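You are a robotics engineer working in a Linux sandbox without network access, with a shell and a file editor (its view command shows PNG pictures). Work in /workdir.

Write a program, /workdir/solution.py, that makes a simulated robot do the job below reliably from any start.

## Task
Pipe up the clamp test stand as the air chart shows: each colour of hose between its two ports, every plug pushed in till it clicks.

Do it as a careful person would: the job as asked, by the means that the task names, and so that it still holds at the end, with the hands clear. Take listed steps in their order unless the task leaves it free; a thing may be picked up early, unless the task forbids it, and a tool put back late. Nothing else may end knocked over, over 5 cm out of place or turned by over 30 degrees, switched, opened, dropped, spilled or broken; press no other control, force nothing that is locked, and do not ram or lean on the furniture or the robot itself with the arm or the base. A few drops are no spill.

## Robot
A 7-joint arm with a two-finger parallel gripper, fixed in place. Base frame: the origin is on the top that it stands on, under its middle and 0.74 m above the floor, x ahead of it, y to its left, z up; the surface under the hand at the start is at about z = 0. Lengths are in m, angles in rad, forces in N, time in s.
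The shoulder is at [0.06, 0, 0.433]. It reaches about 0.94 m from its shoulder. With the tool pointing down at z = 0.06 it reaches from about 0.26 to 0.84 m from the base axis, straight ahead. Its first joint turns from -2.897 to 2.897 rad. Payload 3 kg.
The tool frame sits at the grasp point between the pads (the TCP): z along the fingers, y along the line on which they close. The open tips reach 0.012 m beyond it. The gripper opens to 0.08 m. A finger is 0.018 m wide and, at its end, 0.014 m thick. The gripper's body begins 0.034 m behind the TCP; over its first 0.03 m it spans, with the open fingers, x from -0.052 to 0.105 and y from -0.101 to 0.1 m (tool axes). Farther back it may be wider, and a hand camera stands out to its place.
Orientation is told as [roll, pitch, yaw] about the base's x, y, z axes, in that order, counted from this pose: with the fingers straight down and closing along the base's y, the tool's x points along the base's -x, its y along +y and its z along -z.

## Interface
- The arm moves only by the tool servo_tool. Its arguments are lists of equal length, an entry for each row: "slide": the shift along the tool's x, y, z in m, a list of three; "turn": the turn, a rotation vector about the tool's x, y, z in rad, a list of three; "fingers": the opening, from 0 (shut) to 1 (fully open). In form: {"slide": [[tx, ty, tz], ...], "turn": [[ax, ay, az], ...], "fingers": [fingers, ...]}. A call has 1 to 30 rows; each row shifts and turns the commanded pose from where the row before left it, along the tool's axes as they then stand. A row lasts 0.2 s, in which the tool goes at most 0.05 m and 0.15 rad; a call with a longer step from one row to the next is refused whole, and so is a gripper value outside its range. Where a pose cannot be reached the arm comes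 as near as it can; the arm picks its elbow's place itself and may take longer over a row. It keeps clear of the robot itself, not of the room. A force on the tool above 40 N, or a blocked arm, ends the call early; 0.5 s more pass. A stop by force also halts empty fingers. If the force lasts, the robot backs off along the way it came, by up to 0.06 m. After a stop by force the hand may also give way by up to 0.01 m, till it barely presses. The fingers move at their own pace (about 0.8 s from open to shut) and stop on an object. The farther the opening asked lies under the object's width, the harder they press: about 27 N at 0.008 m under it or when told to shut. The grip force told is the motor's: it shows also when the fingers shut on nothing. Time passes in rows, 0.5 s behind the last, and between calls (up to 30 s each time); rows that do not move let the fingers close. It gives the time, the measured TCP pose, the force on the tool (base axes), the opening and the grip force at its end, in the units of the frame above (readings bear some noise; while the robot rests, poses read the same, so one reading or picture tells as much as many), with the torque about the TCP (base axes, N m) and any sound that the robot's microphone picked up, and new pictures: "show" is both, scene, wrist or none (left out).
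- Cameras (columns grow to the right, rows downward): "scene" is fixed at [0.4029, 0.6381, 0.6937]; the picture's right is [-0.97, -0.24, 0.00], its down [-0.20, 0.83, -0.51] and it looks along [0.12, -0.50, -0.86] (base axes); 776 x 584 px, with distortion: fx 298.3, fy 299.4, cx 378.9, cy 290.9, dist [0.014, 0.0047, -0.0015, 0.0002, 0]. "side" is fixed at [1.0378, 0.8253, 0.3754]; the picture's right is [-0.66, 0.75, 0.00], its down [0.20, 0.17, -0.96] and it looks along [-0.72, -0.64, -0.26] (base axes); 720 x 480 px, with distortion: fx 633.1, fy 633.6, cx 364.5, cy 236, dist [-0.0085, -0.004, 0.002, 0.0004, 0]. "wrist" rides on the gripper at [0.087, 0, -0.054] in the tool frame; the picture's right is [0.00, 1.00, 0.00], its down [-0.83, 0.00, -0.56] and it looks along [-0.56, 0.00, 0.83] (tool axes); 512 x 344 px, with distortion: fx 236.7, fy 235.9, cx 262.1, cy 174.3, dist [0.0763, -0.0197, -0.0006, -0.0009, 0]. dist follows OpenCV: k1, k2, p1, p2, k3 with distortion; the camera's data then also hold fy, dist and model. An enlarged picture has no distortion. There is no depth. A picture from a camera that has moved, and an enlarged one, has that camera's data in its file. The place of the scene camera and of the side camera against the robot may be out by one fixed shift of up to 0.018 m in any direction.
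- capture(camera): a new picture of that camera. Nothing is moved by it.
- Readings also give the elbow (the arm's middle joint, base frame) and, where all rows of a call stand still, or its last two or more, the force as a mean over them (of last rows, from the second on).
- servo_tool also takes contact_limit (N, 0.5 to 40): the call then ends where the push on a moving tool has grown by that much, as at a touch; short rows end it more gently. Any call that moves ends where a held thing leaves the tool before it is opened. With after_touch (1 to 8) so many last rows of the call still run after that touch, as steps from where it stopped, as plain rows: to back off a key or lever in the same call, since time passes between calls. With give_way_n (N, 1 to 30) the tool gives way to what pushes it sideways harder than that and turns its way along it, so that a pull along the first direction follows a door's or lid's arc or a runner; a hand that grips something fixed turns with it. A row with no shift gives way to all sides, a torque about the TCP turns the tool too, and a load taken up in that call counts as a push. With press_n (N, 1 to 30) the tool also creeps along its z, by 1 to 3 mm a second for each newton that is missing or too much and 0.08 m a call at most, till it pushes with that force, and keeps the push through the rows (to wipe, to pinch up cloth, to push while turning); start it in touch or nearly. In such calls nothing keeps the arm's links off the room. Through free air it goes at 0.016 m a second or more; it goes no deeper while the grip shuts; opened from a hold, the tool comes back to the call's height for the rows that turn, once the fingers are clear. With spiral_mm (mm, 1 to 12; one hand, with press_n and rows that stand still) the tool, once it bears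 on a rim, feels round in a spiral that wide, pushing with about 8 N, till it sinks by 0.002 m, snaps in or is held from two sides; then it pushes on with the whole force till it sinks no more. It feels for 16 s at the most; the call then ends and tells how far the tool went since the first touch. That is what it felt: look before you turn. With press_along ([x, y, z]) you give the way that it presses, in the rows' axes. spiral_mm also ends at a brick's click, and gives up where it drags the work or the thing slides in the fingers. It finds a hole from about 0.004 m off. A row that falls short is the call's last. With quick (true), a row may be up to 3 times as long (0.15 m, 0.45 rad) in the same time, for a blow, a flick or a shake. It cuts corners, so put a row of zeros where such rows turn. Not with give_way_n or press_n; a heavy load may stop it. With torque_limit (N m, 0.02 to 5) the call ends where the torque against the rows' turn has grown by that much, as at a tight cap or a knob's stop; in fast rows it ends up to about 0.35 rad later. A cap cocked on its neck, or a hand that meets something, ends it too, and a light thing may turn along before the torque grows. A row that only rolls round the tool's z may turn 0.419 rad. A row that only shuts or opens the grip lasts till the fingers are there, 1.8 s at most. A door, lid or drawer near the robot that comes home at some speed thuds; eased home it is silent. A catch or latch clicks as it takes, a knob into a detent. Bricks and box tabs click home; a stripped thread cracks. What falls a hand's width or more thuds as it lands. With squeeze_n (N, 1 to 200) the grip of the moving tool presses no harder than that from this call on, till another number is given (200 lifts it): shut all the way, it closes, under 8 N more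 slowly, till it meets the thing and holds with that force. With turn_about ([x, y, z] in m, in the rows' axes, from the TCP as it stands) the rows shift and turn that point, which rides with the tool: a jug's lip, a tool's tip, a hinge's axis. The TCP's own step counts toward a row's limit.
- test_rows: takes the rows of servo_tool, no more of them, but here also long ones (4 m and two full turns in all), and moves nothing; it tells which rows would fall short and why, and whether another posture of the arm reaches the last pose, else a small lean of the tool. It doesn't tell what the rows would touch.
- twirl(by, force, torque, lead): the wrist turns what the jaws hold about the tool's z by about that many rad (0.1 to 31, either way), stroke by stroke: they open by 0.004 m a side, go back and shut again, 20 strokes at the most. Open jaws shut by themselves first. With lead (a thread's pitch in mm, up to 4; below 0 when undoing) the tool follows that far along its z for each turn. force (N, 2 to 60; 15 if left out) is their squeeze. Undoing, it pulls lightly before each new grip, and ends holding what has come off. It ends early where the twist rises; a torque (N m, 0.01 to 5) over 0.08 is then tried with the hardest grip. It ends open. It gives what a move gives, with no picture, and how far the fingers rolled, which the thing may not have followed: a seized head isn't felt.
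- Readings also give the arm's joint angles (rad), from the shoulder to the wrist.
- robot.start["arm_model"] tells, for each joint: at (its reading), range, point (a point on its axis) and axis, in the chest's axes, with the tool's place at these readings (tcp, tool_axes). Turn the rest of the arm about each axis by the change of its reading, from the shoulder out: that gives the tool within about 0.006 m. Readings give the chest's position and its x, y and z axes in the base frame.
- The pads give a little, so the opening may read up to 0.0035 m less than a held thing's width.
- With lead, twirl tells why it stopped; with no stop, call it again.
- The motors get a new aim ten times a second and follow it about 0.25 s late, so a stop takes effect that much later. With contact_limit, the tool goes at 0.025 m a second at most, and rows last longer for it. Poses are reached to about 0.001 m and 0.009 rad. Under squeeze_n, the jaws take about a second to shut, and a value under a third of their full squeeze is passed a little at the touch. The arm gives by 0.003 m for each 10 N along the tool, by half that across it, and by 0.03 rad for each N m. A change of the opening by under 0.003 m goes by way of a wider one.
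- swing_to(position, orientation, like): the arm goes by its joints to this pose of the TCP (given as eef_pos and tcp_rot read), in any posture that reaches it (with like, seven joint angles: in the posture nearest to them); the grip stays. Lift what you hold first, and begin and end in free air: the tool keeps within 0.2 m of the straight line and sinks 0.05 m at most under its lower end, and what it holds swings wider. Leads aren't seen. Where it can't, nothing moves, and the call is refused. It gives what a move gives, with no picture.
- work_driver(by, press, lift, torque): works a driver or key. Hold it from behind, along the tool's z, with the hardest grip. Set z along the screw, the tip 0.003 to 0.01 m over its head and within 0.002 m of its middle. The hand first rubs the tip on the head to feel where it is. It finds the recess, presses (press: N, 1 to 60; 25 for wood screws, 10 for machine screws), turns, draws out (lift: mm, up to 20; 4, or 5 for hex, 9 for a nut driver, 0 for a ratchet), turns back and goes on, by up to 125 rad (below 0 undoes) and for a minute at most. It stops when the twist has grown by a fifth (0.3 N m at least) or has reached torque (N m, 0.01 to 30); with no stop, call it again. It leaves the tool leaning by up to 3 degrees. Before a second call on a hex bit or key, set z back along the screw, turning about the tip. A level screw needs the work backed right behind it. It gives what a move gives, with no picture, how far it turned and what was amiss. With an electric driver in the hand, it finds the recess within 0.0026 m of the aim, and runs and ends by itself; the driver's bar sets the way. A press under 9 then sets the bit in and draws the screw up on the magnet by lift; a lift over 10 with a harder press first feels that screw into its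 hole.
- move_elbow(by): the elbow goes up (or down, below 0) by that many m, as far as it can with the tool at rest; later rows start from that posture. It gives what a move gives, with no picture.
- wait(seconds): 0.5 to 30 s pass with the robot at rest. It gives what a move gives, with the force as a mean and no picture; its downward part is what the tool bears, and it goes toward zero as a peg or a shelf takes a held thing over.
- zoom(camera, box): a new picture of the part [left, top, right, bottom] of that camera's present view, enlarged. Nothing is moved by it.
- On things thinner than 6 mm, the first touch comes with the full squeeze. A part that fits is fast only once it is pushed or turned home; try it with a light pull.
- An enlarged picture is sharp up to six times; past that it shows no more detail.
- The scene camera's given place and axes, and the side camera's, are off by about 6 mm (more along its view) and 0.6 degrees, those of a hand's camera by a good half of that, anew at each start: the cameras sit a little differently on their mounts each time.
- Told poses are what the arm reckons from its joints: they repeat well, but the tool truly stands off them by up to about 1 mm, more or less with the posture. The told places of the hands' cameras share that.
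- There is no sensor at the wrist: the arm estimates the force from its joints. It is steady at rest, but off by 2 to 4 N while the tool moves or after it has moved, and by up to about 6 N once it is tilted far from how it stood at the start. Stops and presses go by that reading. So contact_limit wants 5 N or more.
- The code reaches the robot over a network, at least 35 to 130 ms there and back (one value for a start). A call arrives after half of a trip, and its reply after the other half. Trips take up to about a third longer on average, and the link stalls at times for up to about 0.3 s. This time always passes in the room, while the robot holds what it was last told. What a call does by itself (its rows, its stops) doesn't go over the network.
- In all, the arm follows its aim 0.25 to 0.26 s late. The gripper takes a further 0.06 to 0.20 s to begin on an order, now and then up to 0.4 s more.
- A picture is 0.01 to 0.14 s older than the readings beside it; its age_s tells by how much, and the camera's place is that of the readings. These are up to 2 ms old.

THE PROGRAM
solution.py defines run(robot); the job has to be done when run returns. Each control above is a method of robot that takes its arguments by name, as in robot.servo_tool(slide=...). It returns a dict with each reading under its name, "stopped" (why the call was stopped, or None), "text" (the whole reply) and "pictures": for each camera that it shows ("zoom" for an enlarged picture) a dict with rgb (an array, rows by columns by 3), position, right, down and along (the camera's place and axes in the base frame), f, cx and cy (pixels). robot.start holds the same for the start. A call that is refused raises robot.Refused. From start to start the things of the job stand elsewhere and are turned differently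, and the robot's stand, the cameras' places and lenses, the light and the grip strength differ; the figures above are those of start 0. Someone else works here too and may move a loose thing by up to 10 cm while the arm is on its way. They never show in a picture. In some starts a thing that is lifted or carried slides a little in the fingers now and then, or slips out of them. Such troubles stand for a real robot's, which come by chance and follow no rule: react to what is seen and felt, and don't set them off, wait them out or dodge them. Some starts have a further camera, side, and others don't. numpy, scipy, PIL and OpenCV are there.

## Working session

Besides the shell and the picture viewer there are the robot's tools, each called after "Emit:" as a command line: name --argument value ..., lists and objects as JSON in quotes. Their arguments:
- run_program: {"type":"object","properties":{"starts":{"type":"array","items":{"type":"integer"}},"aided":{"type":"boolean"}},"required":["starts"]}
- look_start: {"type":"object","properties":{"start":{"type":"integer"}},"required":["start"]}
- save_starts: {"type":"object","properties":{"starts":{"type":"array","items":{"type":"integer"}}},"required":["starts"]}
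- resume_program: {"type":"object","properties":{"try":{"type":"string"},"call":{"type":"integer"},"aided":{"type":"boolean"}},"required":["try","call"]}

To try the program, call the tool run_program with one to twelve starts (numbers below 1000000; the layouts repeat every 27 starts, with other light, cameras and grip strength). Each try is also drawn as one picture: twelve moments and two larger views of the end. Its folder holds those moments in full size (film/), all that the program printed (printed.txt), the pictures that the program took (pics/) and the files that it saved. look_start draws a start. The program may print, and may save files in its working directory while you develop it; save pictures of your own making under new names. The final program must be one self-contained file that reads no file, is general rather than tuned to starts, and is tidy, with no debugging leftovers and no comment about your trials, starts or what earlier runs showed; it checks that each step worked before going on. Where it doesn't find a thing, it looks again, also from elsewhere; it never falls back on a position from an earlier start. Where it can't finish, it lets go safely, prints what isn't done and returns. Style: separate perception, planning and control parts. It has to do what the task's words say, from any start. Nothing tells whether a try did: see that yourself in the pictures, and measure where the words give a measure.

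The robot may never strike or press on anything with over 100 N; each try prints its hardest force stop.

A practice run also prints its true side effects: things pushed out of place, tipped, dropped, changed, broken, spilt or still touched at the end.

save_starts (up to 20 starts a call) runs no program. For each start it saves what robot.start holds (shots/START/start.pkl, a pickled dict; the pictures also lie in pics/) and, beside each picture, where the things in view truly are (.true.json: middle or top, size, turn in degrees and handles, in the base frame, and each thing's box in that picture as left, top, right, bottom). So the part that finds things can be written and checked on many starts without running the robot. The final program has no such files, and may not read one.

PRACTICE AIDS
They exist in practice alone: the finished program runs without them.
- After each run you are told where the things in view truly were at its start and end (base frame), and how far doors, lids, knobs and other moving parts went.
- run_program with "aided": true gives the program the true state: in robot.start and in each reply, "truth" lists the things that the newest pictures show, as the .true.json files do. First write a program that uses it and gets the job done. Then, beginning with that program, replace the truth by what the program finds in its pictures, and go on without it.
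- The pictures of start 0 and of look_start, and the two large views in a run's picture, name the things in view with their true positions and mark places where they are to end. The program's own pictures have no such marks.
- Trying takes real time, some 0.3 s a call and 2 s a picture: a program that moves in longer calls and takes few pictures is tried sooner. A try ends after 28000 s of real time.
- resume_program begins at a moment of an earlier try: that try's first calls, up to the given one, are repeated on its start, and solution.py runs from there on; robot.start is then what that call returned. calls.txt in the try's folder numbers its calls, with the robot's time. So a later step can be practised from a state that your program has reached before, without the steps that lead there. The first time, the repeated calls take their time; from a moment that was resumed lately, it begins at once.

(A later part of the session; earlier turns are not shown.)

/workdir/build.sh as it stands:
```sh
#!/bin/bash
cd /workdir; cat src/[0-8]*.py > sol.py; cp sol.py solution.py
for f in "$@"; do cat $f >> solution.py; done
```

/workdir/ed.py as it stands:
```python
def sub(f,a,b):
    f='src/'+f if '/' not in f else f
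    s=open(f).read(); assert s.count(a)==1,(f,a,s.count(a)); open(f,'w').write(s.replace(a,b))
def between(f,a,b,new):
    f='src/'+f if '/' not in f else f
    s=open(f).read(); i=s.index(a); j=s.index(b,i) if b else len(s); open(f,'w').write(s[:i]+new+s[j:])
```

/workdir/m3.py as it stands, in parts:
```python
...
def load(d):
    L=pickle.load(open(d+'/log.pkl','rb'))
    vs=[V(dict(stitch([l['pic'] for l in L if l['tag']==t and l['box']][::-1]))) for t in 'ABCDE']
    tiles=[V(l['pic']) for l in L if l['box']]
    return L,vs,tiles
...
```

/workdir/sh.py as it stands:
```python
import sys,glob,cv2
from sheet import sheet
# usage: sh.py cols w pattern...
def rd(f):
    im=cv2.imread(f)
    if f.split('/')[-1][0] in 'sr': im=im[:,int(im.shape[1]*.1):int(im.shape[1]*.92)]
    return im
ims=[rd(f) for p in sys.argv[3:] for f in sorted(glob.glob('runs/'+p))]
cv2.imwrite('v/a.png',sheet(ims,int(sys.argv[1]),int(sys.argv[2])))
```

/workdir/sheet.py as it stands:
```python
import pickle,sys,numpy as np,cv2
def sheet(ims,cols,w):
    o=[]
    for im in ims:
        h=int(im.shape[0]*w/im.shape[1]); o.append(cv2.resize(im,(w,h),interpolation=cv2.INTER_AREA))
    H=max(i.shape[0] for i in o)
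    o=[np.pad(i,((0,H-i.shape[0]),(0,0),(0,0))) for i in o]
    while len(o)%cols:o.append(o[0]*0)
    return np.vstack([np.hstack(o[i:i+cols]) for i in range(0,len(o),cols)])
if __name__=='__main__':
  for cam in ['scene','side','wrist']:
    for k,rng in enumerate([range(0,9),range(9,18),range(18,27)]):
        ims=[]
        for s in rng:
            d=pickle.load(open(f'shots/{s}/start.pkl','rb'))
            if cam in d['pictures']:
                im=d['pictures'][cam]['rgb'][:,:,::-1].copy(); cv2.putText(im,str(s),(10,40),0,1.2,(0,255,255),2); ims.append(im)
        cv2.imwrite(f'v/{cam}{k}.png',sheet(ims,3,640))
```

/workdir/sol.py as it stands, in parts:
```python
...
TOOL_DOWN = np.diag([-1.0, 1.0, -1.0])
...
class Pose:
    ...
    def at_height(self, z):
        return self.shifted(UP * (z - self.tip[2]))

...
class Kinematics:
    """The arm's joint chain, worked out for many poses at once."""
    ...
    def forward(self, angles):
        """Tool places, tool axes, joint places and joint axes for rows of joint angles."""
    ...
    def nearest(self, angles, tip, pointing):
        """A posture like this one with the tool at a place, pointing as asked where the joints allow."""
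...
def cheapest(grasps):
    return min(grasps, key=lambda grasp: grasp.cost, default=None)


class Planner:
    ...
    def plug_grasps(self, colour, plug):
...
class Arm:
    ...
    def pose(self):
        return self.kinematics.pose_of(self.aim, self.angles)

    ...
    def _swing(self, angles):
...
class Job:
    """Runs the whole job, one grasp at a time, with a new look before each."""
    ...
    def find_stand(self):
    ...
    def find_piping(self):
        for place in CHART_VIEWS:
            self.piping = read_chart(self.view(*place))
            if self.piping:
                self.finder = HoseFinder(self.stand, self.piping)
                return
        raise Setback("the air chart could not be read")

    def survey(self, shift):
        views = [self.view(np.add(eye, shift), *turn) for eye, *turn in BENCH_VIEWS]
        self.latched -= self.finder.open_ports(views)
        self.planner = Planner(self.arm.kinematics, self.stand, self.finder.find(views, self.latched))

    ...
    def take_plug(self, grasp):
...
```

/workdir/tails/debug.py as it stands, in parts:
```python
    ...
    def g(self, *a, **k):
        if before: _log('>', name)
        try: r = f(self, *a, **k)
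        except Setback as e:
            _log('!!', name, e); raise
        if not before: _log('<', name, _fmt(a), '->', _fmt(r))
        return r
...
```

View /workdir/v/a.png

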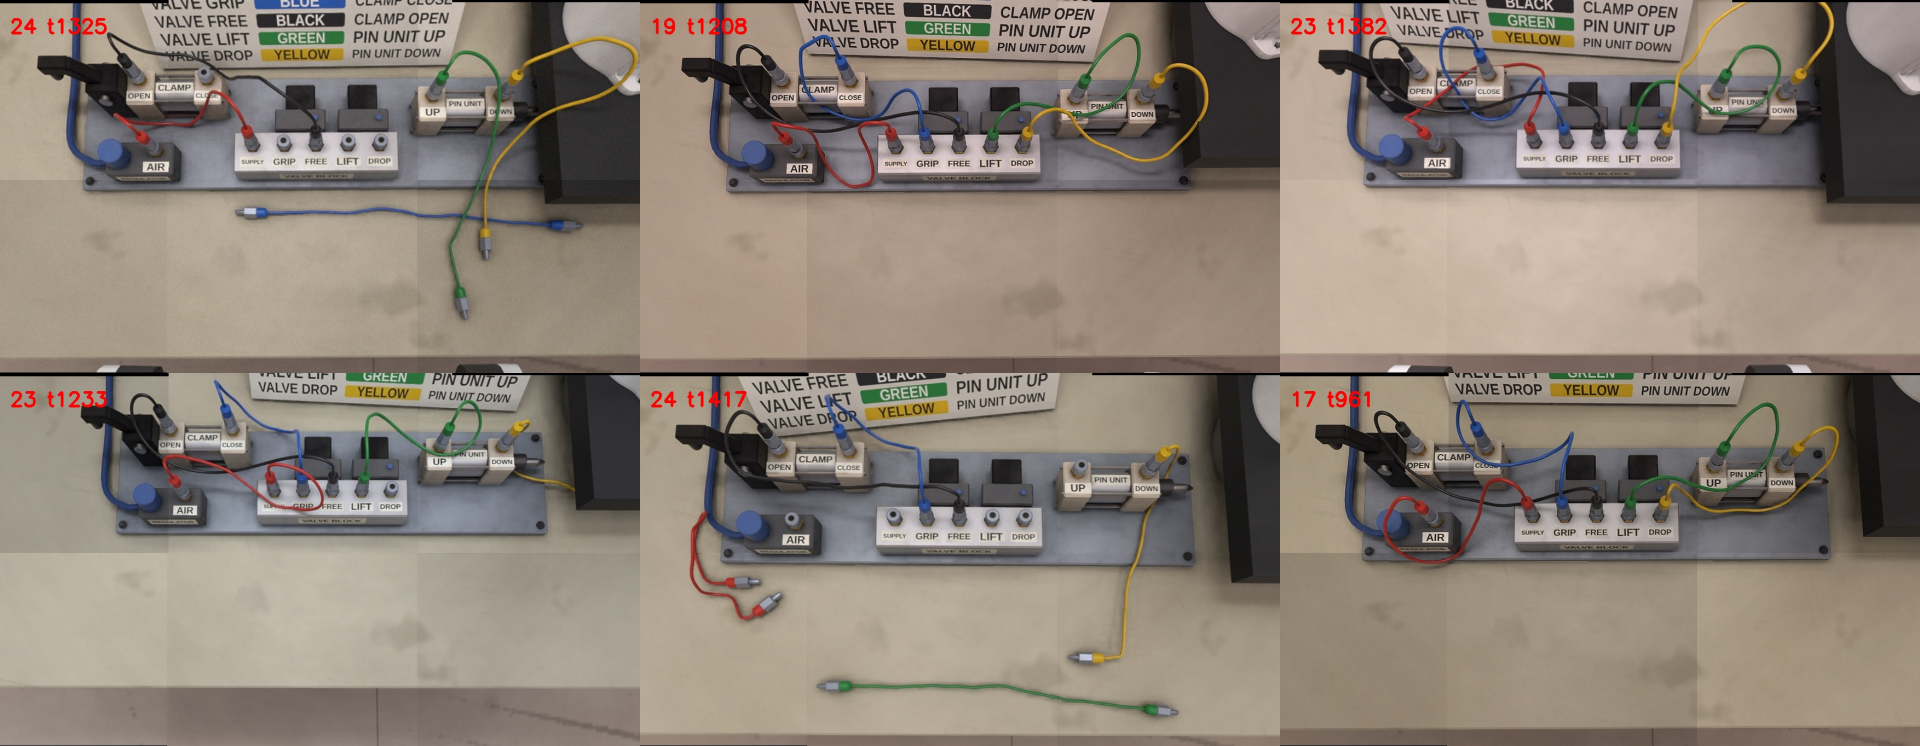

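```bash
cd /workdir && grep -h "REFUSED" runs/011*/log.txt | sed 's/.*REFUSED//' | cut -c1-150 | sort | uniq -c | sort -rn | head -8; grep -B4 -A12 "c546 REF" runs/011_start30/log.txt | cut -c1-260 | head -22; echo; awk '/survey 4 /,/survey 6 /' runs/011_start6/log.txt | grep -v " fit \|survey\|h270" | cut -c1-200
```

```text
      1  it found no way there; nothing moved [0.7067 0.2643 0.2045] [ 0.76  0.75 -0.23  1.76  1.63 -0.05  0.11]
      1  it found no way there; nothing moved [0.6389 0.274  0.189 ] [ 0.89  0.65 -0.32  2.    1.43  0.08  0.89]
      1  it found no way there; nothing moved [0.6244 0.2587 0.2493] [ 0.84  0.43 -0.3   2.19  0.93  0.08 -0.97]
      1  it found no way there; nothing moved [0.5534 0.2756 0.2497] [ 0.77  0.28 -0.16  2.34  1.03  0.13 -1.28]
      1  it found no way there; nothing moved [0.4888 0.278  0.1985] [ 1.02  0.33 -0.4   2.4   0.76  0.39  0.56]
      1  it found no way there; nothing moved [0.4592 0.2477 0.34  ] [ 0.56 -0.1  -0.01  2.45 -0.    0.8  -3.14]
      1  it found no way there; nothing moved [0.4338 0.1822 0.198 ] [ 2.16  0.93 -1.12  2.72  0.79  0.16  1.2 ]
      1  it found no way there; nothing moved [0.4316 0.183  0.0992] [ 2.04  1.22 -0.86  2.53  0.89  0.21  1.25]
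 628.8 c545 fit 42 plug_edges q0.80 Part([0.2592 0.3386 0.0768] [0.179 0.983 0.044]) moved [-0.0031 -0.7258 -0.113 ] tool [-1.4  0.1 11.6] ang 45.7 0.6
 628.8 c545 > plug_in
 628.8 c545 < insertion green Part([-0.0014  0.0001  0.0116] [0.715 0.011 0.699]) valve LIFT 80.331 -> Pose([0.3813 0.1342 0.0752] h136 l-45.7)
 632.0 c546     swing [0.2594, 0.3154, 0.2863] h101 l46 F [-0.1, 0.5, -3.3] w 0.0147   
 632.0 c546 REFUSED it found no way there; nothing moved [0.3194 0.2326 0.2373] [ 1.48 -0.01 -0.4   2.75  1.99 -0.21  0.59]
 632.0 c546 REFUSED it found no way there; nothing moved [0.351  0.183  0.2176] [ 1.82  0.26 -0.7   2.8   1.69 -0.33  0.81]
 632.0 c546 REFUSED it found no way there; nothing moved [0.3824 0.1331 0.1983] [ 2.11  0.78 -0.89  2.85  1.39 -0.16  1.02]
 632.0 c546 REFUSED it found no way there; nothing moved [0.3818 0.1336 0.1488] [ 2.1   0.99 -0.8   2.77  1.29 -0.02  1.05]
 632.0 c546 REFUSED it found no way there; nothing moved [0.3813 0.1342 0.0992] [ 2.1   1.17 -0.74  2.67  1.2   0.12  1.07]
 632.0 c546 !! plug_in the arm found no way
 632.0 c546 > set_down
 632.0 c546 < landing green [0.2771 0.0667 0.1025] 0.290 [0.43   0.1279 0.    ] -> Grasp(1.4 green Pose([0.2312 0.3298 0.016 ] h100 l45.0) plug tail 0.00)
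 634.8 c547     swing [0.2591, 0.3153, 0.1804] h108 l44 F [-1.7, 0.6, -1.1] w 0.0147   
 636.2 c548     swing [0.2516, 0.3189, 0.1891] h113 l23 F [-0.6, -0.8, -1.4] w 0.0147   
 637.6 c549     swing [0.2452, 0.3223, 0.1988] h102 l6 F [-0.6, 1.1, -0.2] w 0.0147   
 639.0 c550     swing [0.2381, 0.3264, 0.1787] h114 l24 F [-0.8, 1.7, -0.3] w 0.0147   
 640.5 c551     swing [0.2315, 0.33, 0.1599] h111 l45 F [-1.9, 0.0, -2.6] w 0.0147   
 641.9 c552     swing [0.2309, 0.3303, 0.0563] h100 l45 F [-2.4, 0.3, 0.1] w 0.0147   
 643.9 c553     servo [0.2314, 0.3293, 0.0204] h100 l45 F [-2.4, 0.1, -1.2] w 0.0147   
 643.9 c553 > let_go
 645.2 c554     servo [0.2314, 0.3293, 0.0203] h100 l45 F [-2.0, 0.2, -1.4] w 0.0216   

 245.0 c225 < next_grasp . . -> Grasp(11.5 black Pose([0.2981 0.2324 0.019 ] h186 l45.0) plug tail 0.00)
 245.0 c225 > take_plug
 252.4 c227     swing [0.2979, 0.2324, 0.2398] h196 l46 F [-0.9, 0.0, -0.4] w 0.0496   
 253.7 c228     swing [0.2987, 0.2329, 0.149] h191 l46 F [0.3, 0.9, -0.3] w 0.0496   
 254.9 c229     swing [0.2982, 0.232, 0.0592] h186 l45 F [0.1, -0.8, 0.1] w 0.0496   
 255.8 c230     servo [0.2981, 0.2321, 0.0595] h186 l45 F [-0.2, -0.9, 0.5] w 0.0496   
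 257.6 c232     servo [0.2982, 0.2316, 0.0386] h186 l42 F [1.9, 1.6, -1.5] w 0.0256   
 259.4 c233     servo [0.2985, 0.2318, 0.019] h186 l42 F [-0.1, 1.9, -1.0] w 0.0256   
 260.7 c234     servo [0.2985, 0.2318, 0.0191] h186 l42 F [0.1, 2.1, -0.7] w 0.0144   
 262.7 c235     servo [0.2977, 0.2311, 0.0894] h186 l42 F [1.6, -0.3, -0.3] w 0.0144   
 262.7 c236 > plug_in
 262.7 c236 < insertion black Part([-0.0014 -0.0012  0.0146] [0.757 0.03  0.653]) clamp OPEN 185.543 -> Pose([0.704  0.0472 0.0885] h144 l-49.2)
 262.7 c236 > lay_out
 262.7 c236 < landing black [0.713  0.0392 0.0705] 0.290 [0.4813 0.1259 0.    ] -> Grasp(0.8 black Pose([0.6098 0.2906 0.016 ] h112 l45.0) plug tail 0.00)
 265.6 c237     swing [0.2982, 0.2322, 0.1605] h187 l42 F [-0.3, 2.0, -2.2] w 0.0144   
 267.2 c238     swing [0.438, 0.2136, 0.2503] h169 l20 F [-0.2, 1.0, 0.2] w 0.0144   
 268.6 c239     swing [0.5768, 0.195, 0.3405] h144 l-0 F [-0.5, 2.6, -2.1] w 0.0144   
 271.6 c240     servo [0.5768, 0.1952, 0.4518] h144 l-0 F [-0.6, -0.1, -2.7] w 0.0144   
 273.9 c241     servo [0.565, 0.2736, 0.4512] h144 l-0 F [-0.6, 1.3, -0.1] w 0.0144   
 276.1 c242     servo [0.5533, 0.3509, 0.4515] h144 l0 F [-0.4, 0.9, -3.0] w 0.0144   
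 277.5 c243     servo [0.5534, 0.351, 0.4168] h144 l-0 F [-0.3, 0.6, -1.2] w 0.0144   
 282.4 c244     servo [0.5535, 0.3506, 0.3961] h144 l-0 F [-1.8, 1.8, -0.3] w 0.0144   
 284.6 c245     swing [0.607, 0.2226, 0.3569] h137 l1 F [-0.6, -1.5, -2.4] w 0.0144   
 287.1 c246     swing [0.6561, 0.1346, 0.2774] h144 l-21 F [-1.2, 0.6, -1.6] w 0.0144   
 289.0 c247     swing [0.7042, 0.0474, 0.1999] h140 l-49 F [-3.2, -0.9, 0.0] w 0.0144   
 290.2 c248     swing [0.7037, 0.0478, 0.1125] h144 l-49 F [-1.6, -1.9, 0.3] w 0.0144   
 291.0 c249     servo [0.7036, 0.0475, 0.1126] h144 l-49 F [-2.1, -1.5, 0.0] w 0.0144   
 291.0 c250 < sight clamp OPEN 144.000 -> Pose([0.7037 0.0472 0.0888] h144 l-49.2)
 292.8 c251     servo [0.7036, 0.0473, 0.1048] h144 l-49 F [-0.5, -2.2, -1.5] w 0.0144   
 294.6 c252     servo [0.7035, 0.0468, 0.0975] h144 l-49 F [-2.3, 0.2, 3.9] w 0.0144   
 294.6 c252 < enter . -> True
 296.4 c253     servo [0.7042, 0.0469, 0.093] h144 l-50 F [-4.4, -1.3, 13.0] w 0.0144   
 297.5 c254     servo [0.7044, 0.0471, 0.0913] h144 l-50 F [-4.7, 0.8, 14.6] w 0.0144   
 298.6 c255     servo [0.7043, 0.0471, 0.0891] h144 l-50 F [-6.3, 2.5, 15.7] w 0.0144    heard: snap
 300.0 c256     servo [0.7042, 0.0472, 0.0888] h144 l-50 F [-3.9, 4.5, 2.9] w 0.0144   
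 300.0 c256 > let_go
 301.4 c257     servo [0.7053, 0.0466, 0.0888] h144 l-50 F [-1.0, 2.8, 0.2] w 0.0216   
 302.9 c258     servo [0.6863, 0.0595, 0.1083] h144 l-50 F [-1.1, -1.9, -2.4] w 0.0216   
 304.1 c259     servo [0.6552, 0.0821, 0.1403] h144 l-50 F [-1.0, 0.2, -0.9] w 0.0216   
 306.4 c260     servo [0.6552, 0.0828, 0.2992] h144 l-50 F [-0.9, 0.9, -2.9] w 0.0216    heard: pop
 308.0 c261     servo [0.6557, 0.083, 0.3] h144 l-50 F [-0.6, 0.9, -2.4] w 0.0796   
 310.3 c262     swing [0.5959, 0.1169, 0.3338] h191 l-20 F [-1.5, -1.5, -3.3] w 0.0796    heard: thud
 313.1 c263     swing [0.5339, 0.1503, 0.3685] h244 l17 F [-2.6, 0.3, -1.0] w 0.0796   
 324.5 c287 < next_grasp . . -> Grasp(6.1 red Pose([0.6187 0.1388 0.136 ] h333 l0.0) PINCH tail 0.34)
 324.5 c287 > take_hose
 333.9 c289     swing [0.6191, 0.1386, 0.2402] h330 l0 F [-0.5, 0.5, -1.9] w 0.0256   
 335.0 c290     swing [0.6187, 0.1386, 0.1763] h333 l0 F [-1.4, 0.1, 0.0] w 0.0256   
 337.6 c291     servo [0.6187, 0.1391, 0.1388] h333 l0 F [-0.3, -0.2, -0.2] w 0.0256   
 341.4 c292     servo [0.6188, 0.1386, 0.1299] h333 l0 F [-1.3, 1.1, 0.2] w 0.0256   
 342.2 c293     servo [0.6187, 0.1386, 0.13] h333 l0 F [-1.0, 1.1, 0.3] w 0.0256   
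 343.4 c294     servo [0.6187, 0.1386, 0.1299] h333 l0 F [-0.9, 0.8, 0.1] w 0.0028   
 343.4 c294 > draw_out
 343.4 c294 < landing red [0.6933 0.1313 0.0905] 0.310 [0.4813 0.1259 0.    ] -> Grasp(0.4 red Pose([0.4632 0.3061 0.016 ] h143 l45.0) plug tail 0.00)
 346.6 c295     servo [0.6195, 0.1383, 0.166] h333 l-0 F [4.2, 0.2, -7.2] w 0.0028  OFF 0.050 STOP stopped in row 3: the force on the tool changed by as much as was asked; the commanded pose now lies 
 349.6 c296     servo [0.6755, 0.1465, 0.1568] h333 l0 F [-2.2, 0.0, -1.9] w 0.0028   
 351.6 c297     servo [0.6511, 0.1628, 0.1381] h323 l0 F [-0.8, 0.7, -0.4] w 0.0028   
 355.1 c298     servo [0.7049, 0.1223, 0.1157] h323 l0 F [-0.7, 1.2, 0.2] w 0.0028   
 355.1 c298 > let_go
 356.3 c299     servo [0.7048, 0.1223, 0.1157] h323 l0 F [-0.1, 1.0, -0.6] w 0.0216   
 358.9 c300     servo [0.7045, 0.123, 0.3011] h323 l0 F [-2.3, 0.4, -3.0] w 0.0216    heard: pop
 360.6 c301     servo [0.7044, 0.123, 0.3008] h323 l0 F [-2.1, 1.2, -3.7] w 0.08   
```

```bash
cd /workdir && python sh.py 3 640 '011_start6/r0[3-8].jpg' '011_start6/r1[89].jpg' '011_start53/r0[789].jpg' '011_start53/r10.jpg'
```

```text
(no output)
```

View /workdir/v/a.png

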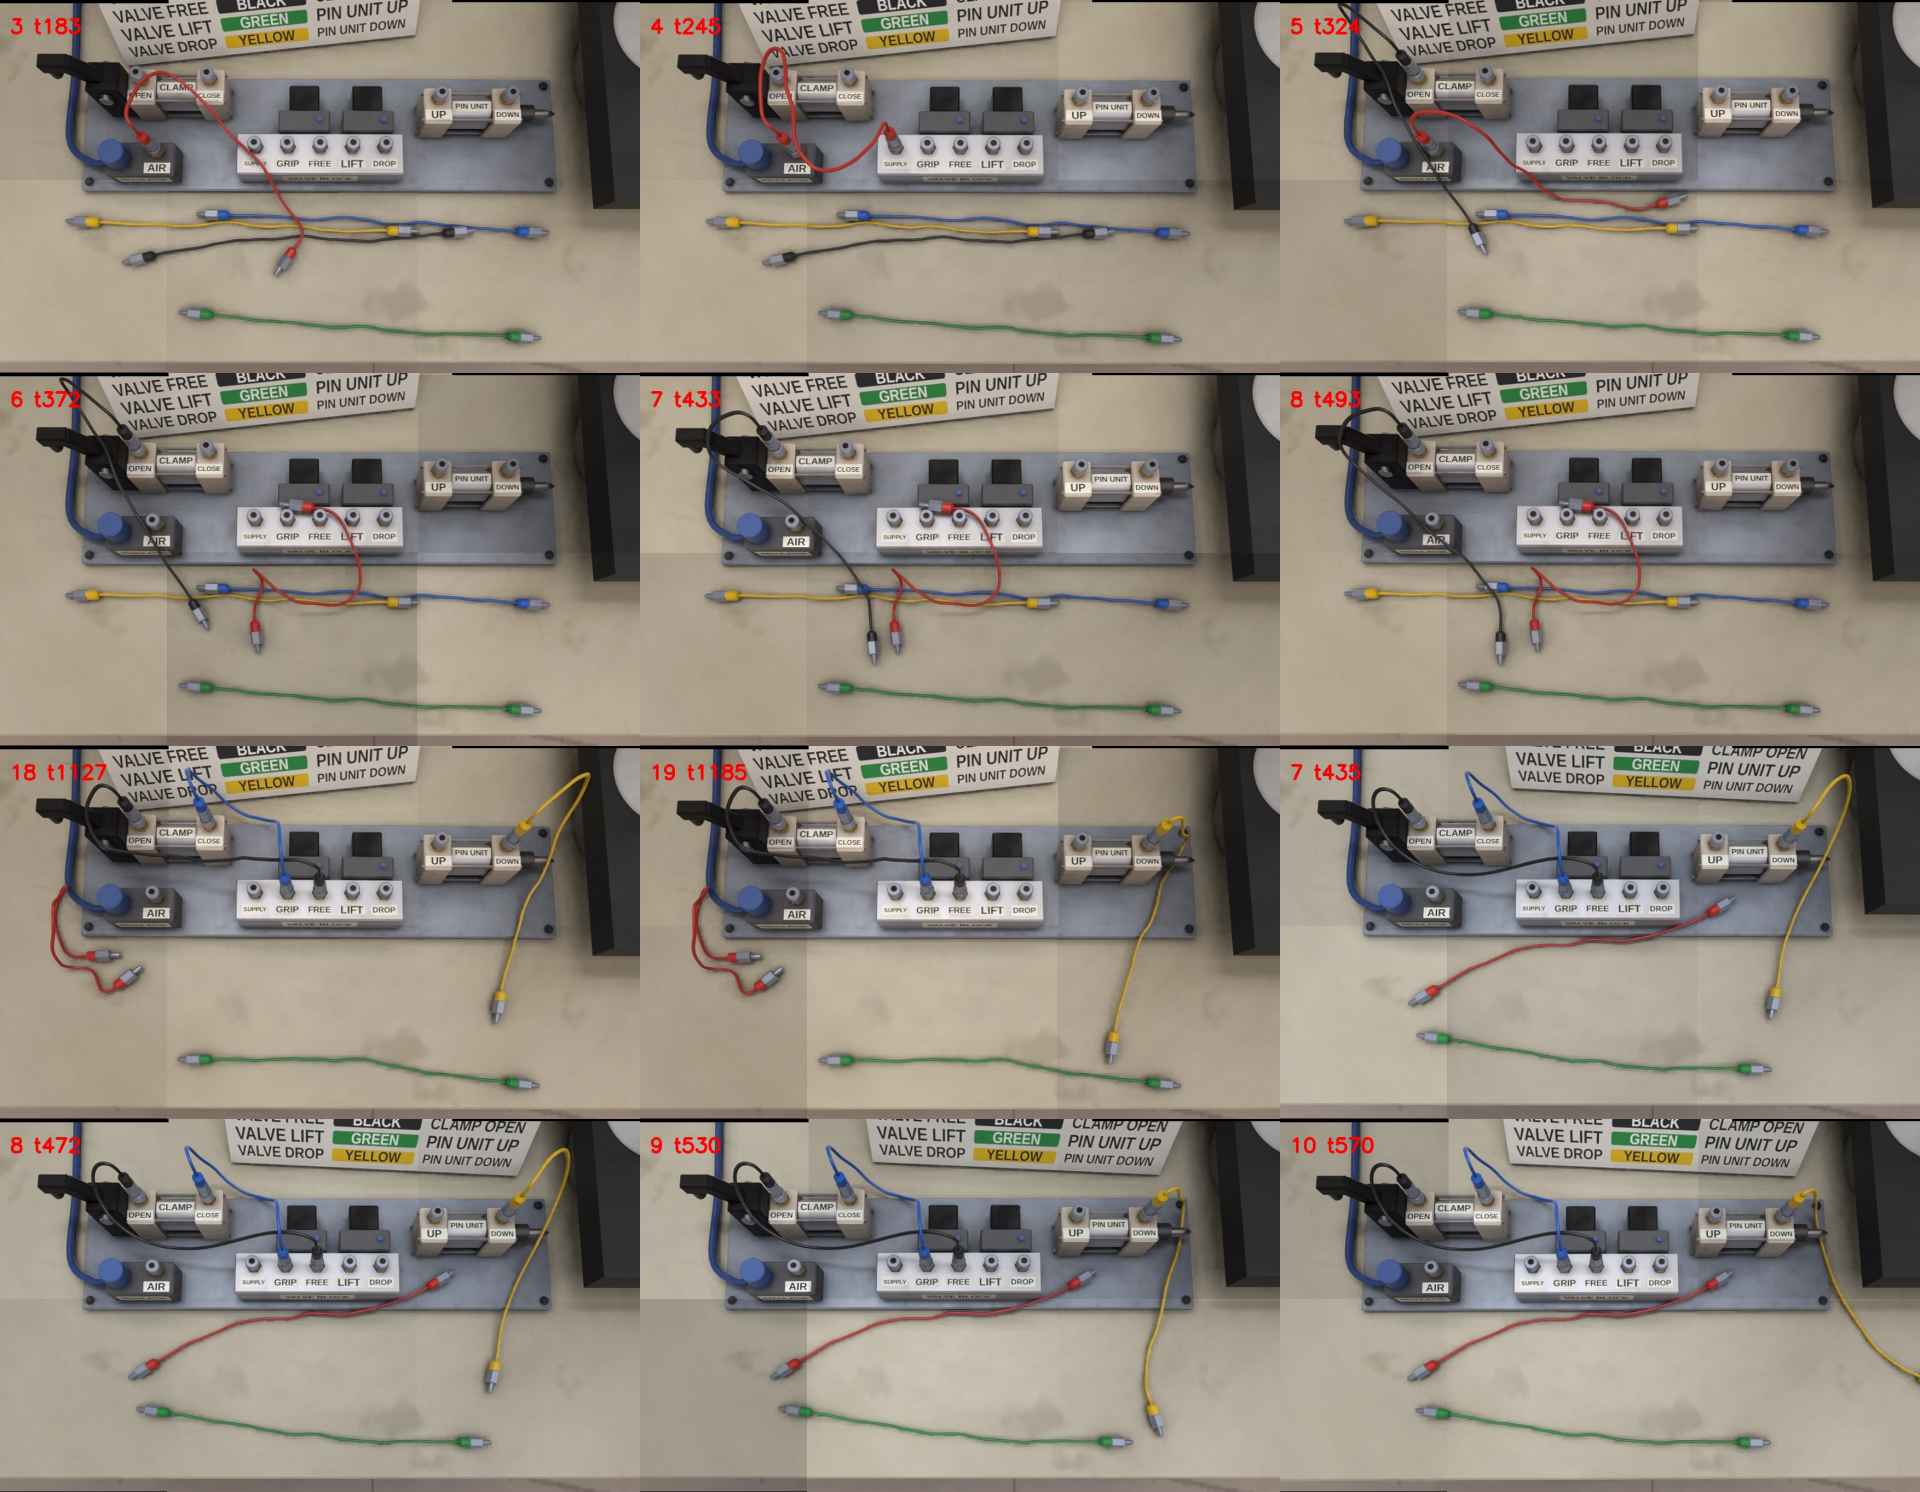

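```bash
cd /workdir && ls tails; grep -h -B1 "REFUSED" runs/011*/log.txt | awk '{c=$2} c!=p{n=0} {n++} n<=2{print} {p=c}' | grep -v "^--" | sed 's/it found no way there; nothing moved//' | cut -c1-130
python - <<'EOF'
import pickle
st=pickle.load(open('/workdir/shots/30/start.pkl','rb'))
open('/workdir/tails/x.py','w').write('''
_ST=%r
def run(robot):
    np.set_printoptions(precision=2,suppress=True,linewidth=200)
    K=Kinematics(_ST);q0=np.array(robot.start['joint angles']);print(q0, 'arm_model' in robot.start, list(robot.start['pictures']))
    def sw(q):
        q=np.array(q,float);p,a=K.forward(q[None])[:2]
        try:
            r=robot.swing_to(position=p[0].tolist(),orientation=Rotation.from_matrix(a[0]@TOOL_DOWN).as_euler('xyz').tolist(),like=q.tolist());print('ok',q,np.array(r['joint angles']),p[0]);return True
        except robot.Refused as e:print('REF',q,p[0]);return False
    q1=np.array([1.48,-0.01,-0.4,2.75,1.99,-0.21,0.59]);q2=np.array([2.1,1.17,-0.74,2.67,1.2,0.12,1.07])
    for s in (.2,.4,.6,.8,1): sw(q0+s*(q1-q0))
    for s in (.25,.5,.75): sw(q1+s*(q2-q1))
'''%{k:st[k] for k in ('arm_model','chest position')})
EOF
./build.sh tails/x.py
```

```text
debug.py
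look.py
survey.py
1092.2 c947     swing [0.2582, 0.3139, 0.2861] h101 l45 F [-0.9, -0.8, 0.3] w 0.0146   
1092.2 c947 REFUSED  [0.3185 0.2302 0.2373] [ 1.47 -0.01 -0.4   2.75  2.01 -0.22  0.58]
1183.4 c1031     swing [0.2356, 0.3125, 0.2853] h145 l46 F [-0.9, -0.9, -0.4] w 0.0142   
1183.4 c1031 REFUSED  [0.3109 0.2298 0.2366] [ 1.36 -0.08 -0.28  2.86  1.73 -0.16  0.53]
1297.0 c1115     swing [0.2887, 0.3076, 0.2966] h121 l41 F [0.7, -1.5, 0.5] w 0.0146   
1297.0 c1115 REFUSED  [0.3335 0.2186 0.2368] [ 1.36 -0.04 -0.35  2.81  1.79 -0.17  0.55]
 382.7 c347     swing [0.7889, 0.2702, 0.1599] h11 l47 F [-0.1, 2.6, 0.2] w 0.0147   
 382.7 c347 REFUSED  [0.7067 0.2643 0.2045] [ 0.76  0.75 -0.23  1.76  1.63 -0.05  0.11]
 384.9 c348     swing [0.7886, 0.2699, 0.1796] h11 l48 F [-0.4, 2.9, -0.7] w 0.0147   
 384.9 c348 REFUSED  [0.6389 0.274  0.189 ] [ 0.89  0.65 -0.32  2.    1.43  0.08  0.89]
 632.0 c546     swing [0.2594, 0.3154, 0.2863] h101 l46 F [-0.1, 0.5, -3.3] w 0.0147   
 632.0 c546 REFUSED  [0.3194 0.2326 0.2373] [ 1.48 -0.01 -0.4   2.75  1.99 -0.21  0.59]
 684.5 c594     swing [0.2365, 0.3144, 0.2855] h143 l46 F [-2.8, -0.1, -3.0] w 0.0131   
 684.5 c594 REFUSED  [0.3093 0.2318 0.2365] [ 1.39 -0.09 -0.31  2.88  1.64 -0.15  0.63]
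 734.9 c640     swing [0.2319, 0.3163, 0.2827] h116 l36 F [-1.2, -0.8, -2.1] w 0.0145   
 734.9 c640 REFUSED  [0.307  0.2337 0.237 ] [ 1.44 -0.04 -0.33  2.8   1.91 -0.21  0.59]
 908.1 c765     swing [0.2377, 0.3149, 0.2854] h146 l42 F [-3.0, 0.4, -4.1] w 0.0143   
 908.1 c765 REFUSED  [0.3086 0.2324 0.2366] [ 1.39 -0.08 -0.29  2.86  1.72 -0.16  0.6 ]
 867.6 c760     swing [0.3691, 0.2582, 0.2359] h119 l10 F [-0.3, 0.6, -1.3] w 0.0145   
 867.6 c760 REFUSED  [0.4019 0.2201 0.2162] [ 1.91  0.31 -0.96  2.79  1.05 -0.13  0.96]
1069.9 c861     swing [0.7062, 0.3279, 0.1599] h41 l47 F [1.4, -0.6, -2.5] w 0.0144   
1069.9 c861 REFUSED  [0.5534 0.2756 0.2497] [ 0.77  0.28 -0.16  2.34  1.03  0.13 -1.28]
```

Emit:
resume_program --try "011_start30" --call 546

```text
start 30: the program ran to its end; ended at 637 s after 8 calls; force stops 0; side effects: none; picture: runs/012_start30/film.png
truly, at the start (base frame, m): green air hose middle [0.437, 0.319, 0.003]; green air plug middle [0.655, 0.313, 0.007], turned -81.0 degrees; green air plug middle [0.218, 0.339, 0.007], turned -90.0 degrees; black air hose middle [0.642, 0.26, 0.005]; black air plug middle [0.852, 0.209, 0.007], turned -90.0 degrees; black air plug middle [0.432, 0.301, 0.007], turned -84.0 degrees; red air hose middle [0.393, 0.319, 0.005]; red air plug middle [0.608, 0.35, 0.007], turned -94.0 degrees; red air plug middle [0.18, 0.264, 0.007], turned -80.0 degrees; yellow air hose middle [0.579, 0.241, 0.004]; yellow air plug middle [0.797, 0.271, 0.007], turned -79.0 degrees; yellow air plug middle [0.36, 0.244, 0.007], turned -100.0 degrees; blue air hose middle [0.307, 0.219, 0.004]; blue air plug middle [0.527, 0.204, 0.007], turned -94.0 degrees; blue air plug middle [0.087, 0.239,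 0.007], turned -95.0 degrees
truly, at the end (base frame, m): green air hose middle [0.227, 0.12, 0.057]; green air plug middle [0.277, 0.066, 0.08], turned -67.0 degrees; green air plug middle [0.24, 0.307, 0.007], turned 72.0 degrees; black air hose middle [0.579, 0.098, 0.11]; black air plug middle [0.43, 0.127, 0.069], turned -100.0 degrees; black air plug middle [0.662, 0.041, 0.081], turned -62.0 degrees; red air hose middle [0.57, 0.073, 0.089]; red air plug middle [0.513, 0.127, 0.069], turned 141.0 degrees; red air plug middle [0.642, 0.133, 0.068], turned -167.0 degrees; yellow air hose middle [0.26, 0.326, 0.004]; yellow air plug middle [0.159, 0.256, 0.007], turned -174.0 degrees; yellow air plug middle [0.389, 0.195, 0.007], turned 34.0 degrees; blue air hose middle [0.306, 0.219, 0.004]; blue air plug middle [0.527, 0.204, 0.007], turned -92.0 degrees; blue air plug middle [0.087, 0.239, 0.007], turned -95.0 degrees; air chart middle [0.513, -0.124, 0.133], turned 176.0 degrees
[ 0.88 -0.31  0.17  2.89  2.34  0.38  0.03] True []
ok [ 1.   -0.25  0.06  2.86  2.27  0.26  0.14] [ 0.97 -0.26  0.09  2.86  2.26  0.27  0.16] [0.26 0.3  0.27]
ok [ 1.12 -0.19 -0.06  2.83  2.2   0.14  0.25] [ 1.13 -0.19 -0.07  2.83  2.2   0.14  0.26] [0.27 0.29 0.25]
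ok [ 1.24 -0.13 -0.17  2.81  2.13  0.02  0.37] [ 1.25 -0.13 -0.19  2.8   2.16  0.02  0.33] [0.28 0.27 0.24]
ok [ 1.36 -0.07 -0.29  2.78  2.06 -0.09  0.48] [ 1.29 -0.07 -0.21  2.78  2.05 -0.08  0.49] [0.3  0.25 0.24]
ok [ 1.48 -0.01 -0.4   2.75  1.99 -0.21  0.59] [ 1.27 -0.   -0.2   2.74  2.02 -0.21  0.56] [0.32 0.23 0.24]
ok [ 1.64  0.28 -0.48  2.73  1.79 -0.13  0.71] [ 1.61  0.28 -0.47  2.72  1.81 -0.13  0.68] [0.32 0.22 0.17]
ok [ 1.79  0.58 -0.57  2.71  1.59 -0.05  0.83] [ 1.74  0.56 -0.52  2.71  1.61 -0.08  0.8 ] [0.32 0.2  0.12]
ok [ 1.95  0.88 -0.66  2.69  1.4   0.04  0.95] [ 1.91  0.85 -0.63  2.69  1.36  0.01  0.97] [0.34 0.17 0.1 ]
```

```bash
cd /workdir && python - <<'EOF'
from ed import *
between('tails/x.py','    for s in (.2',None,'''    for s in (1,.9,.8,.7,.6,.5):
        if sw(q0+s*(q1-q0)): sw(q0)
    for k in range(7):
        q=q1.copy();q[k]=q0[k]
        if sw(q): sw(q0)
''')
EOF
./build.sh tails/x.py
```

```text
(no output)
```

Emit:
resume_program --try "011_start30" --call 546

```text
start 30: the program ran to its end; ended at 670 s after 26 calls; force stops 0; side effects: none; picture: runs/013_start30/film.png
truly, at the start (base frame, m): green air hose middle [0.437, 0.319, 0.003]; green air plug middle [0.655, 0.313, 0.007], turned -81.0 degrees; green air plug middle [0.218, 0.339, 0.007], turned -90.0 degrees; black air hose middle [0.642, 0.26, 0.005]; black air plug middle [0.852, 0.209, 0.007], turned -90.0 degrees; black air plug middle [0.432, 0.301, 0.007], turned -84.0 degrees; red air hose middle [0.393, 0.319, 0.005]; red air plug middle [0.608, 0.35, 0.007], turned -94.0 degrees; red air plug middle [0.18, 0.264, 0.007], turned -80.0 degrees; yellow air hose middle [0.579, 0.241, 0.004]; yellow air plug middle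 [0.797, 0.271, 0.007], turned -79.0 degrees; yellow air plug middle [0.36, 0.244, 0.007], turned -100.0 degrees; blue air hose middle [0.307, 0.219, 0.004]; blue air plug middle [0.527, 0.204, 0.007], turned -94.0 degrees; blue air plug middle [0.087, 0.239, 0.007], turned -95.0 degrees
truly, at the end (base frame, m): green air hose middle [0.227, 0.12, 0.057]; green air plug middle [0.277, 0.066, 0.08], turned -67.0 degrees; green air plug middle [0.24, 0.307, 0.007], turned 72.0 degrees; black air hose middle [0.579, 0.098, 0.11]; black air plug middle [0.43, 0.127, 0.069], turned -100.0 degrees; black air plug middle [0.662, 0.041, 0.081], turned -62.0 degrees; red air hose middle [0.57, 0.073, 0.089]; red air plug middle [0.513, 0.127, 0.069], turned 141.0 degrees; red air plug middle [0.642, 0.133, 0.068], turned -167.0 degrees; yellow air hose middle [0.26, 0.326, 0.004]; yellow air plug middle [0.159, 0.256, 0.007], turned -174.0 degrees; yellow air plug middle [0.389, 0.195, 0.007], turned 34.0 degrees; blue air hose middle [0.306, 0.219, 0.004]; blue air plug middle [0.527, 0.204, 0.007], turned -92.0 degrees; blue air plug middle [0.087, 0.239, 0.007], turned -95.0 degrees
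0.31 0.24 0.24]
ok [ 0.88 -0.31  0.17  2.89  2.34  0.38  0.03] [ 0.86 -0.32  0.19  2.89  2.34  0.38  0.04] [0.26 0.32 0.29]
ok [ 1.36 -0.07 -0.29  2.78  2.06 -0.09  0.48] [ 1.27 -0.07 -0.2   2.78  2.06 -0.08  0.48] [0.3  0.25 0.24]
ok [ 0.88 -0.31  0.17  2.89  2.34  0.38  0.03] [ 0.86 -0.31  0.2   2.89  2.35  0.38  0.03] [0.26 0.32 0.29]
ok [ 1.3  -0.1  -0.23  2.79  2.09 -0.03  0.42] [ 1.29 -0.1  -0.22  2.79  2.12 -0.03  0.4 ] [0.29 0.26 0.24]
ok [ 0.88 -0.31  0.17  2.89  2.34  0.38  0.03] [ 0.85 -0.32  0.2   2.89  2.33  0.38  0.04] [0.26 0.32 0.29]
ok [ 1.24 -0.13 -0.17  2.81  2.13  0.02  0.37] [ 1.25 -0.13 -0.18  2.81  2.13  0.02  0.37] [0.28 0.27 0.24]
ok [ 0.88 -0.31  0.17  2.89  2.34  0.38  0.03] [ 0.86 -0.31  0.2   2.89  2.35  0.38  0.03] [0.26 0.32 0.29]
ok [ 1.18 -0.16 -0.12  2.82  2.16  0.08  0.31] [ 1.16 -0.16 -0.1   2.82  2.17  0.09  0.3 ] [0.28 0.28 0.25]
ok [ 0.88 -0.31  0.17  2.89  2.34  0.38  0.03] [ 0.85 -0.32  0.2   2.89  2.35  0.38  0.02] [0.26 0.32 0.29]
ok [ 0.88 -0.01 -0.4   2.75  1.99 -0.21  0.59] [ 0.76 -0.01 -0.28  2.75  2.01 -0.21  0.56] [0.41 0.05 0.24]
ok [ 0.88 -0.31  0.17  2.89  2.34  0.38  0.03] [ 0.86 -0.31  0.2   2.89  2.34  0.37  0.04] [0.26 0.32 0.29]
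ok [ 1.48 -0.31 -0.4   2.75  1.99 -0.21  0.59] [ 1.45 -0.3  -0.37  2.74  2.04 -0.2   0.54] [0.32 0.28 0.32]
ok [ 0.88 -0.31  0.17  2.89  2.34  0.38  0.03] [ 0.86 -0.32  0.19  2.89  2.33  0.38  0.04] [0.26 0.32 0.29]
ok [ 1.48 -0.01  0.17  2.75  1.99 -0.21  0.59] [ 1.38 -0.01  0.27  2.75  2.   -0.21  0.58] [0.15 0.34 0.24]
ok [ 0.88 -0.31  0.17  2.89  2.34  0.38  0.03] [ 0.85 -0.32  0.2   2.89  2.34  0.38  0.04] [0.26 0.32 0.29]
ok [ 1.48 -0.01 -0.4   2.89  1.99 -0.21  0.59] [ 1.31 -0.01 -0.24  2.88  2.02 -0.21  0.56] [0.28 0.17 0.21]
ok [ 0.88 -0.31  0.17  2.89  2.34  0.38  0.03] [ 0.86 -0.31  0.2   2.89  2.33  0.38  0.05] [0.26 0.32 0.29]
ok [ 1.48 -0.01 -0.4   2.75  2.34 -0.21  0.59] [ 1.28 -0.01 -0.2   2.75  2.36 -0.21  0.56] [0.28 0.22 0.22]
ok [ 0.88 -0.31  0.17  2.89  2.34  0.38  0.03] [ 0.85 -0.32  0.2   2.89  2.33  0.39  0.03] [0.26 0.32 0.29]
ok [ 1.48 -0.01 -0.4   2.75  1.99  0.38  0.59] [ 1.35 -0.01 -0.27  2.75  1.99  0.38  0.59] [0.25 0.34 0.22]
ok [ 0.88 -0.31  0.17  2.89  2.34  0.38  0.03] [ 0.86 -0.31  0.19  2.89  2.33  0.38  0.04] [0.26 0.32 0.29]
ok [ 1.48 -0.01 -0.4   2.75  1.99 -0.21  0.03] [ 1.3  -0.01 -0.23  2.75  2.01 -0.2   0.  ] [0.32 0.23 0.24]
ok [ 0.88 -0.31  0.17  2.89  2.34  0.38  0.03] [ 0.86 -0.32  0.2   2.89  2.35  0.38  0.03] [0.26 0.32 0.29]
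```

```bash
cd /workdir && sed -n '544,558p' runs/011_start30/calls.txt | tr '\n' ';'; head -4 runs/013_start30/printed.txt; grep -A9 "survey 10 green" runs/011_start30/log.txt | cut -c1-140
```

```text
544 628.8 s servo_tool;545 628.9 s zoom;546 632.0 s swing_to;547 634.8 s swing_to;548 636.2 s swing_to;549 637.6 s swing_to;550 639.0 s swing_to;551 640.5 s swing_to;552 641.9 s swing_to;553 643.9 s servo_tool;554 645.2 s servo_tool;555 648.6 s servo_tool;556 650.1 s servo_tool;557 653.4 s swing_to;558 654.2 s servo_tool;[ 0.88 -0.31  0.17  2.89  2.34  0.38  0.03] True []
ok [ 1.48 -0.01 -0.4   2.75  1.99 -0.21  0.59] [ 1.31 -0.01 -0.24  2.74  2.03 -0.2   0.55] [0.32 0.23 0.24]
ok [ 0.88 -0.31  0.17  2.89  2.34  0.38  0.03] [ 0.85 -0.32  0.2   2.89  2.33  0.38  0.04] [0.26 0.32 0.29]
ok [ 1.42 -0.04 -0.34  2.76  2.02 -0.15  0.53] [ 1.33 -0.04 -0.25  2.77  2.01 -0.14  0.55] [0.31 0.24 0.24]
 608.5 c533 survey 10 green 295 {'pin unit UP'}  [0.258 0.339 0.007] h81 t0
 608.5 c533 survey 10 yellow 176 {'pin unit DOWN'}  [0.2   0.251 0.011] h81 t0
 608.5 c533 < next_grasp . . -> Grasp(0.3 green Pose([0.2564 0.3306 0.016 ] h81 l45.0) plug tail 0.00)
 608.5 c533 > take_plug
 612.8 c534     servo [0.4299, 0.3699, 0.4227] h270 l40 F [-1.1, 2.4, 1.1] w 0.0499   
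 615.0 c535     swing [0.3433, 0.3513, 0.3312] h243 l-4 F [-0.2, 1.1, -0.4] w 0.0499   
 618.8 c536     swing [0.2569, 0.3305, 0.2392] h106 l44 F [-2.8, 2.0, -1.9] w 0.0499   
 620.1 c537     swing [0.2568, 0.3308, 0.1473] h91 l45 F [-0.9, 0.9, -0.9] w 0.0499   
 621.4 c538     swing [0.2567, 0.331, 0.0557] h81 l45 F [-0.9, 0.2, -0.4] w 0.0499   
 622.1 c539     servo [0.2564, 0.3311, 0.0559] h81 l45 F [-0.5, 0.0, -0.5] w 0.0499   
```

```bash
cd /workdir && python - <<'EOF'
from ed import *
between('tails/x.py','    for s in (1',None,'''    print(robot.start['text'][:600])
    r=robot.servo_tool(slide=[[0,0,0]],turn=[[0,0,0]],fingers=[0],show='both');print(r['grip_width'])
    cv2.imwrite('w.jpg',r['pictures']['wrist']['rgb'][...,::-1])
    for s in (1,.5):
        if sw(q0+s*(q1-q0)): sw(q0)
    sw(q2);r=robot.servo_tool(slide=[[0,0,0]],turn=[[0,0,0]],fingers=[0],show='both');print(r['grip_width'])
''')
EOF
./build.sh tails/x.py
```

```text
(no output)
```

Emit:
resume_program --try "011_start30" --call 546

```text
start 30: the program ran to its end; ended at 638 s after 7 calls; force stops 1, the hardest at 40 N; side effects: none; picture: runs/014_start30/film.png
truly, at the start (base frame, m): green air hose middle [0.437, 0.319, 0.003]; green air plug middle [0.655, 0.313, 0.007], turned -81.0 degrees; green air plug middle [0.218, 0.339, 0.007], turned -90.0 degrees; black air hose middle [0.642, 0.26, 0.005]; black air plug middle [0.852, 0.209, 0.007], turned -90.0 degrees; black air plug middle [0.432, 0.301, 0.007], turned -84.0 degrees; red air hose middle [0.393, 0.319, 0.005]; red air plug middle [0.608, 0.35, 0.007], turned -94.0 degrees; red air plug middle [0.18, 0.264, 0.007], turned -80.0 degrees; yellow air hose middle [0.579, 0.241, 0.004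]; yellow air plug middle [0.797, 0.271, 0.007], turned -79.0 degrees; yellow air plug middle [0.36, 0.244, 0.007], turned -100.0 degrees; blue air hose middle [0.307, 0.219, 0.004]; blue air plug middle [0.527, 0.204, 0.007], turned -94.0 degrees; blue air plug middle [0.087, 0.239, 0.007], turned -95.0 degrees
truly, at the end (base frame, m): green air hose middle [0.227, 0.12, 0.057]; green air plug middle [0.277, 0.066, 0.08], turned -67.0 degrees; green air plug middle [0.24, 0.307, 0.007], turned 72.0 degrees; black air hose middle [0.579, 0.098, 0.11]; black air plug middle [0.43, 0.127, 0.069], turned -100.0 degrees; black air plug middle [0.662, 0.041, 0.081], turned -62.0 degrees; red air hose middle [0.57, 0.073, 0.089]; red air plug middle [0.513, 0.127, 0.069], turned 141.0 degrees; red air plug middle [0.642, 0.133, 0.068], turned -167.0 degrees; yellow air hose middle [0.26, 0.326, 0.004]; yellow air plug middle [0.159, 0.256, 0.007], turned -174.0 degrees; yellow air plug middle [0.389, 0.195, 0.007], turned 34.0 degrees; blue air hose middle [0.306, 0.219, 0.004]; blue air plug middle [0.527, 0.204, 0.007], turned -92.0 degrees; blue air plug middle [0.087, 0.239, 0.007], turned -95.0 degrees; air chart middle [0.513, -0.124, 0.133], turned 176.0 degrees
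[ 0.88 -0.31  0.17  2.89  2.34  0.38  0.03] True []
time_s: 628.0
eef_pos: [0.2592, 0.3156, 0.2864]
tcp_rot: [0.545, 0.683, -1.025]
ft_force: [-1.9, 1.0, -1.5]
wrist_torque: [0.13, 0.0, -0.28]
grip_width: 0.0
finger_force: 29.7
joint angles: [0.88, -0.314, 0.169, 2.889, 2.339, 0.375, 0.028]
elbow: [0.036, -0.007, 0.7589]
chest position: [0.0001, -0.0001, 0.4329]
chest axes: [[1.0, 0.0, 0.0], [0.0, 1.0, 0.0], [0.0, 0.0, 1.0]]
0.0
ok [ 1.48 -0.01 -0.4   2.75  1.99 -0.21  0.59] [ 1.31 -0.01 -0.23  2.75  2.01 -0.21  0.56] [0.32 0.23 0.24]
ok [ 0.88 -0.31  0.17  2.89  2.34  0.38  0.03] [ 0.86 -0.31  0.19  2.89  2.34  0.38  0.03] [0.26 0.32 0.29]
ok [ 1.18 -0.16 -0.12  2.82  2.16  0.08  0.31] [ 1.18 -0.16 -0.12  2.82  2.15  0.09  0.32] [0.28 0.28 0.25]
ok [ 0.88 -0.31  0.17  2.89  2.34  0.38  0.03] [ 0.86 -0.31  0.19  2.89  2.33  0.38  0.04] [0.26 0.32 0.29]
ok [ 2.1   1.17 -0.74  2.67  1.2   0.12  1.07] [ 1.95  0.98 -0.63  2.7   1.31  0.18  0.97] [0.38 0.14 0.1 ]
0.0
```

```bash
cd /workdir && cat > tails/x.py <<'EOF'

def run(robot):
    np.set_printoptions(precision=2,suppress=True,linewidth=200)
    J=Job(robot);arm=J.arm;K=arm.kinematics;J.find_stand();J.find_piping();J.survey((0,0,0))
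    plug=max(J.planner.hoses['yellow'].plugs,key=lambda p:p.centre[0]);g=cheapest([g for g in J.planner.plug_grasps('yellow',plug) if g.pose.heading<90])
    J.take_plug(g);arm._swing(K.nearest(arm.angles,arm.pose.at_height(.16).tip,arm.aim.axes[:,2]));print(arm.angles)
EOF
./build.sh tails/x.py; grep -A7 "c347  " runs/011_start30/log.txt | cut -c1-150
```

```text
 382.7 c347     swing [0.7889, 0.2702, 0.1599] h11 l47 F [-0.1, 2.6, 0.2] w 0.0147   
 382.7 c347 REFUSED it found no way there; nothing moved [0.7067 0.2643 0.2045] [ 0.76  0.75 -0.23  1.76  1.63 -0.05  0.11]
 382.7 c347 REFUSED it found no way there; nothing moved [0.6244 0.2587 0.2493] [ 0.84  0.43 -0.3   2.19  0.93  0.08 -0.97]
 382.7 c347 REFUSED it found no way there; nothing moved [0.4592 0.2477 0.34  ] [ 0.56 -0.1  -0.01  2.45 -0.    0.8  -3.14]
 382.7 c347 !! lay_out the arm found no way
 382.7 c347 !! plug_in the arm found no way
 382.7 c347 > set_down
 382.7 c347 < landing yellow [0.3768 0.2421 0.006 ] 0.290 [0.43   0.1279 0.    ] -> Grasp(2.1 yellow Pose([0.1877 0.2859 0.016 ] h167 l45.0) plug tail
```

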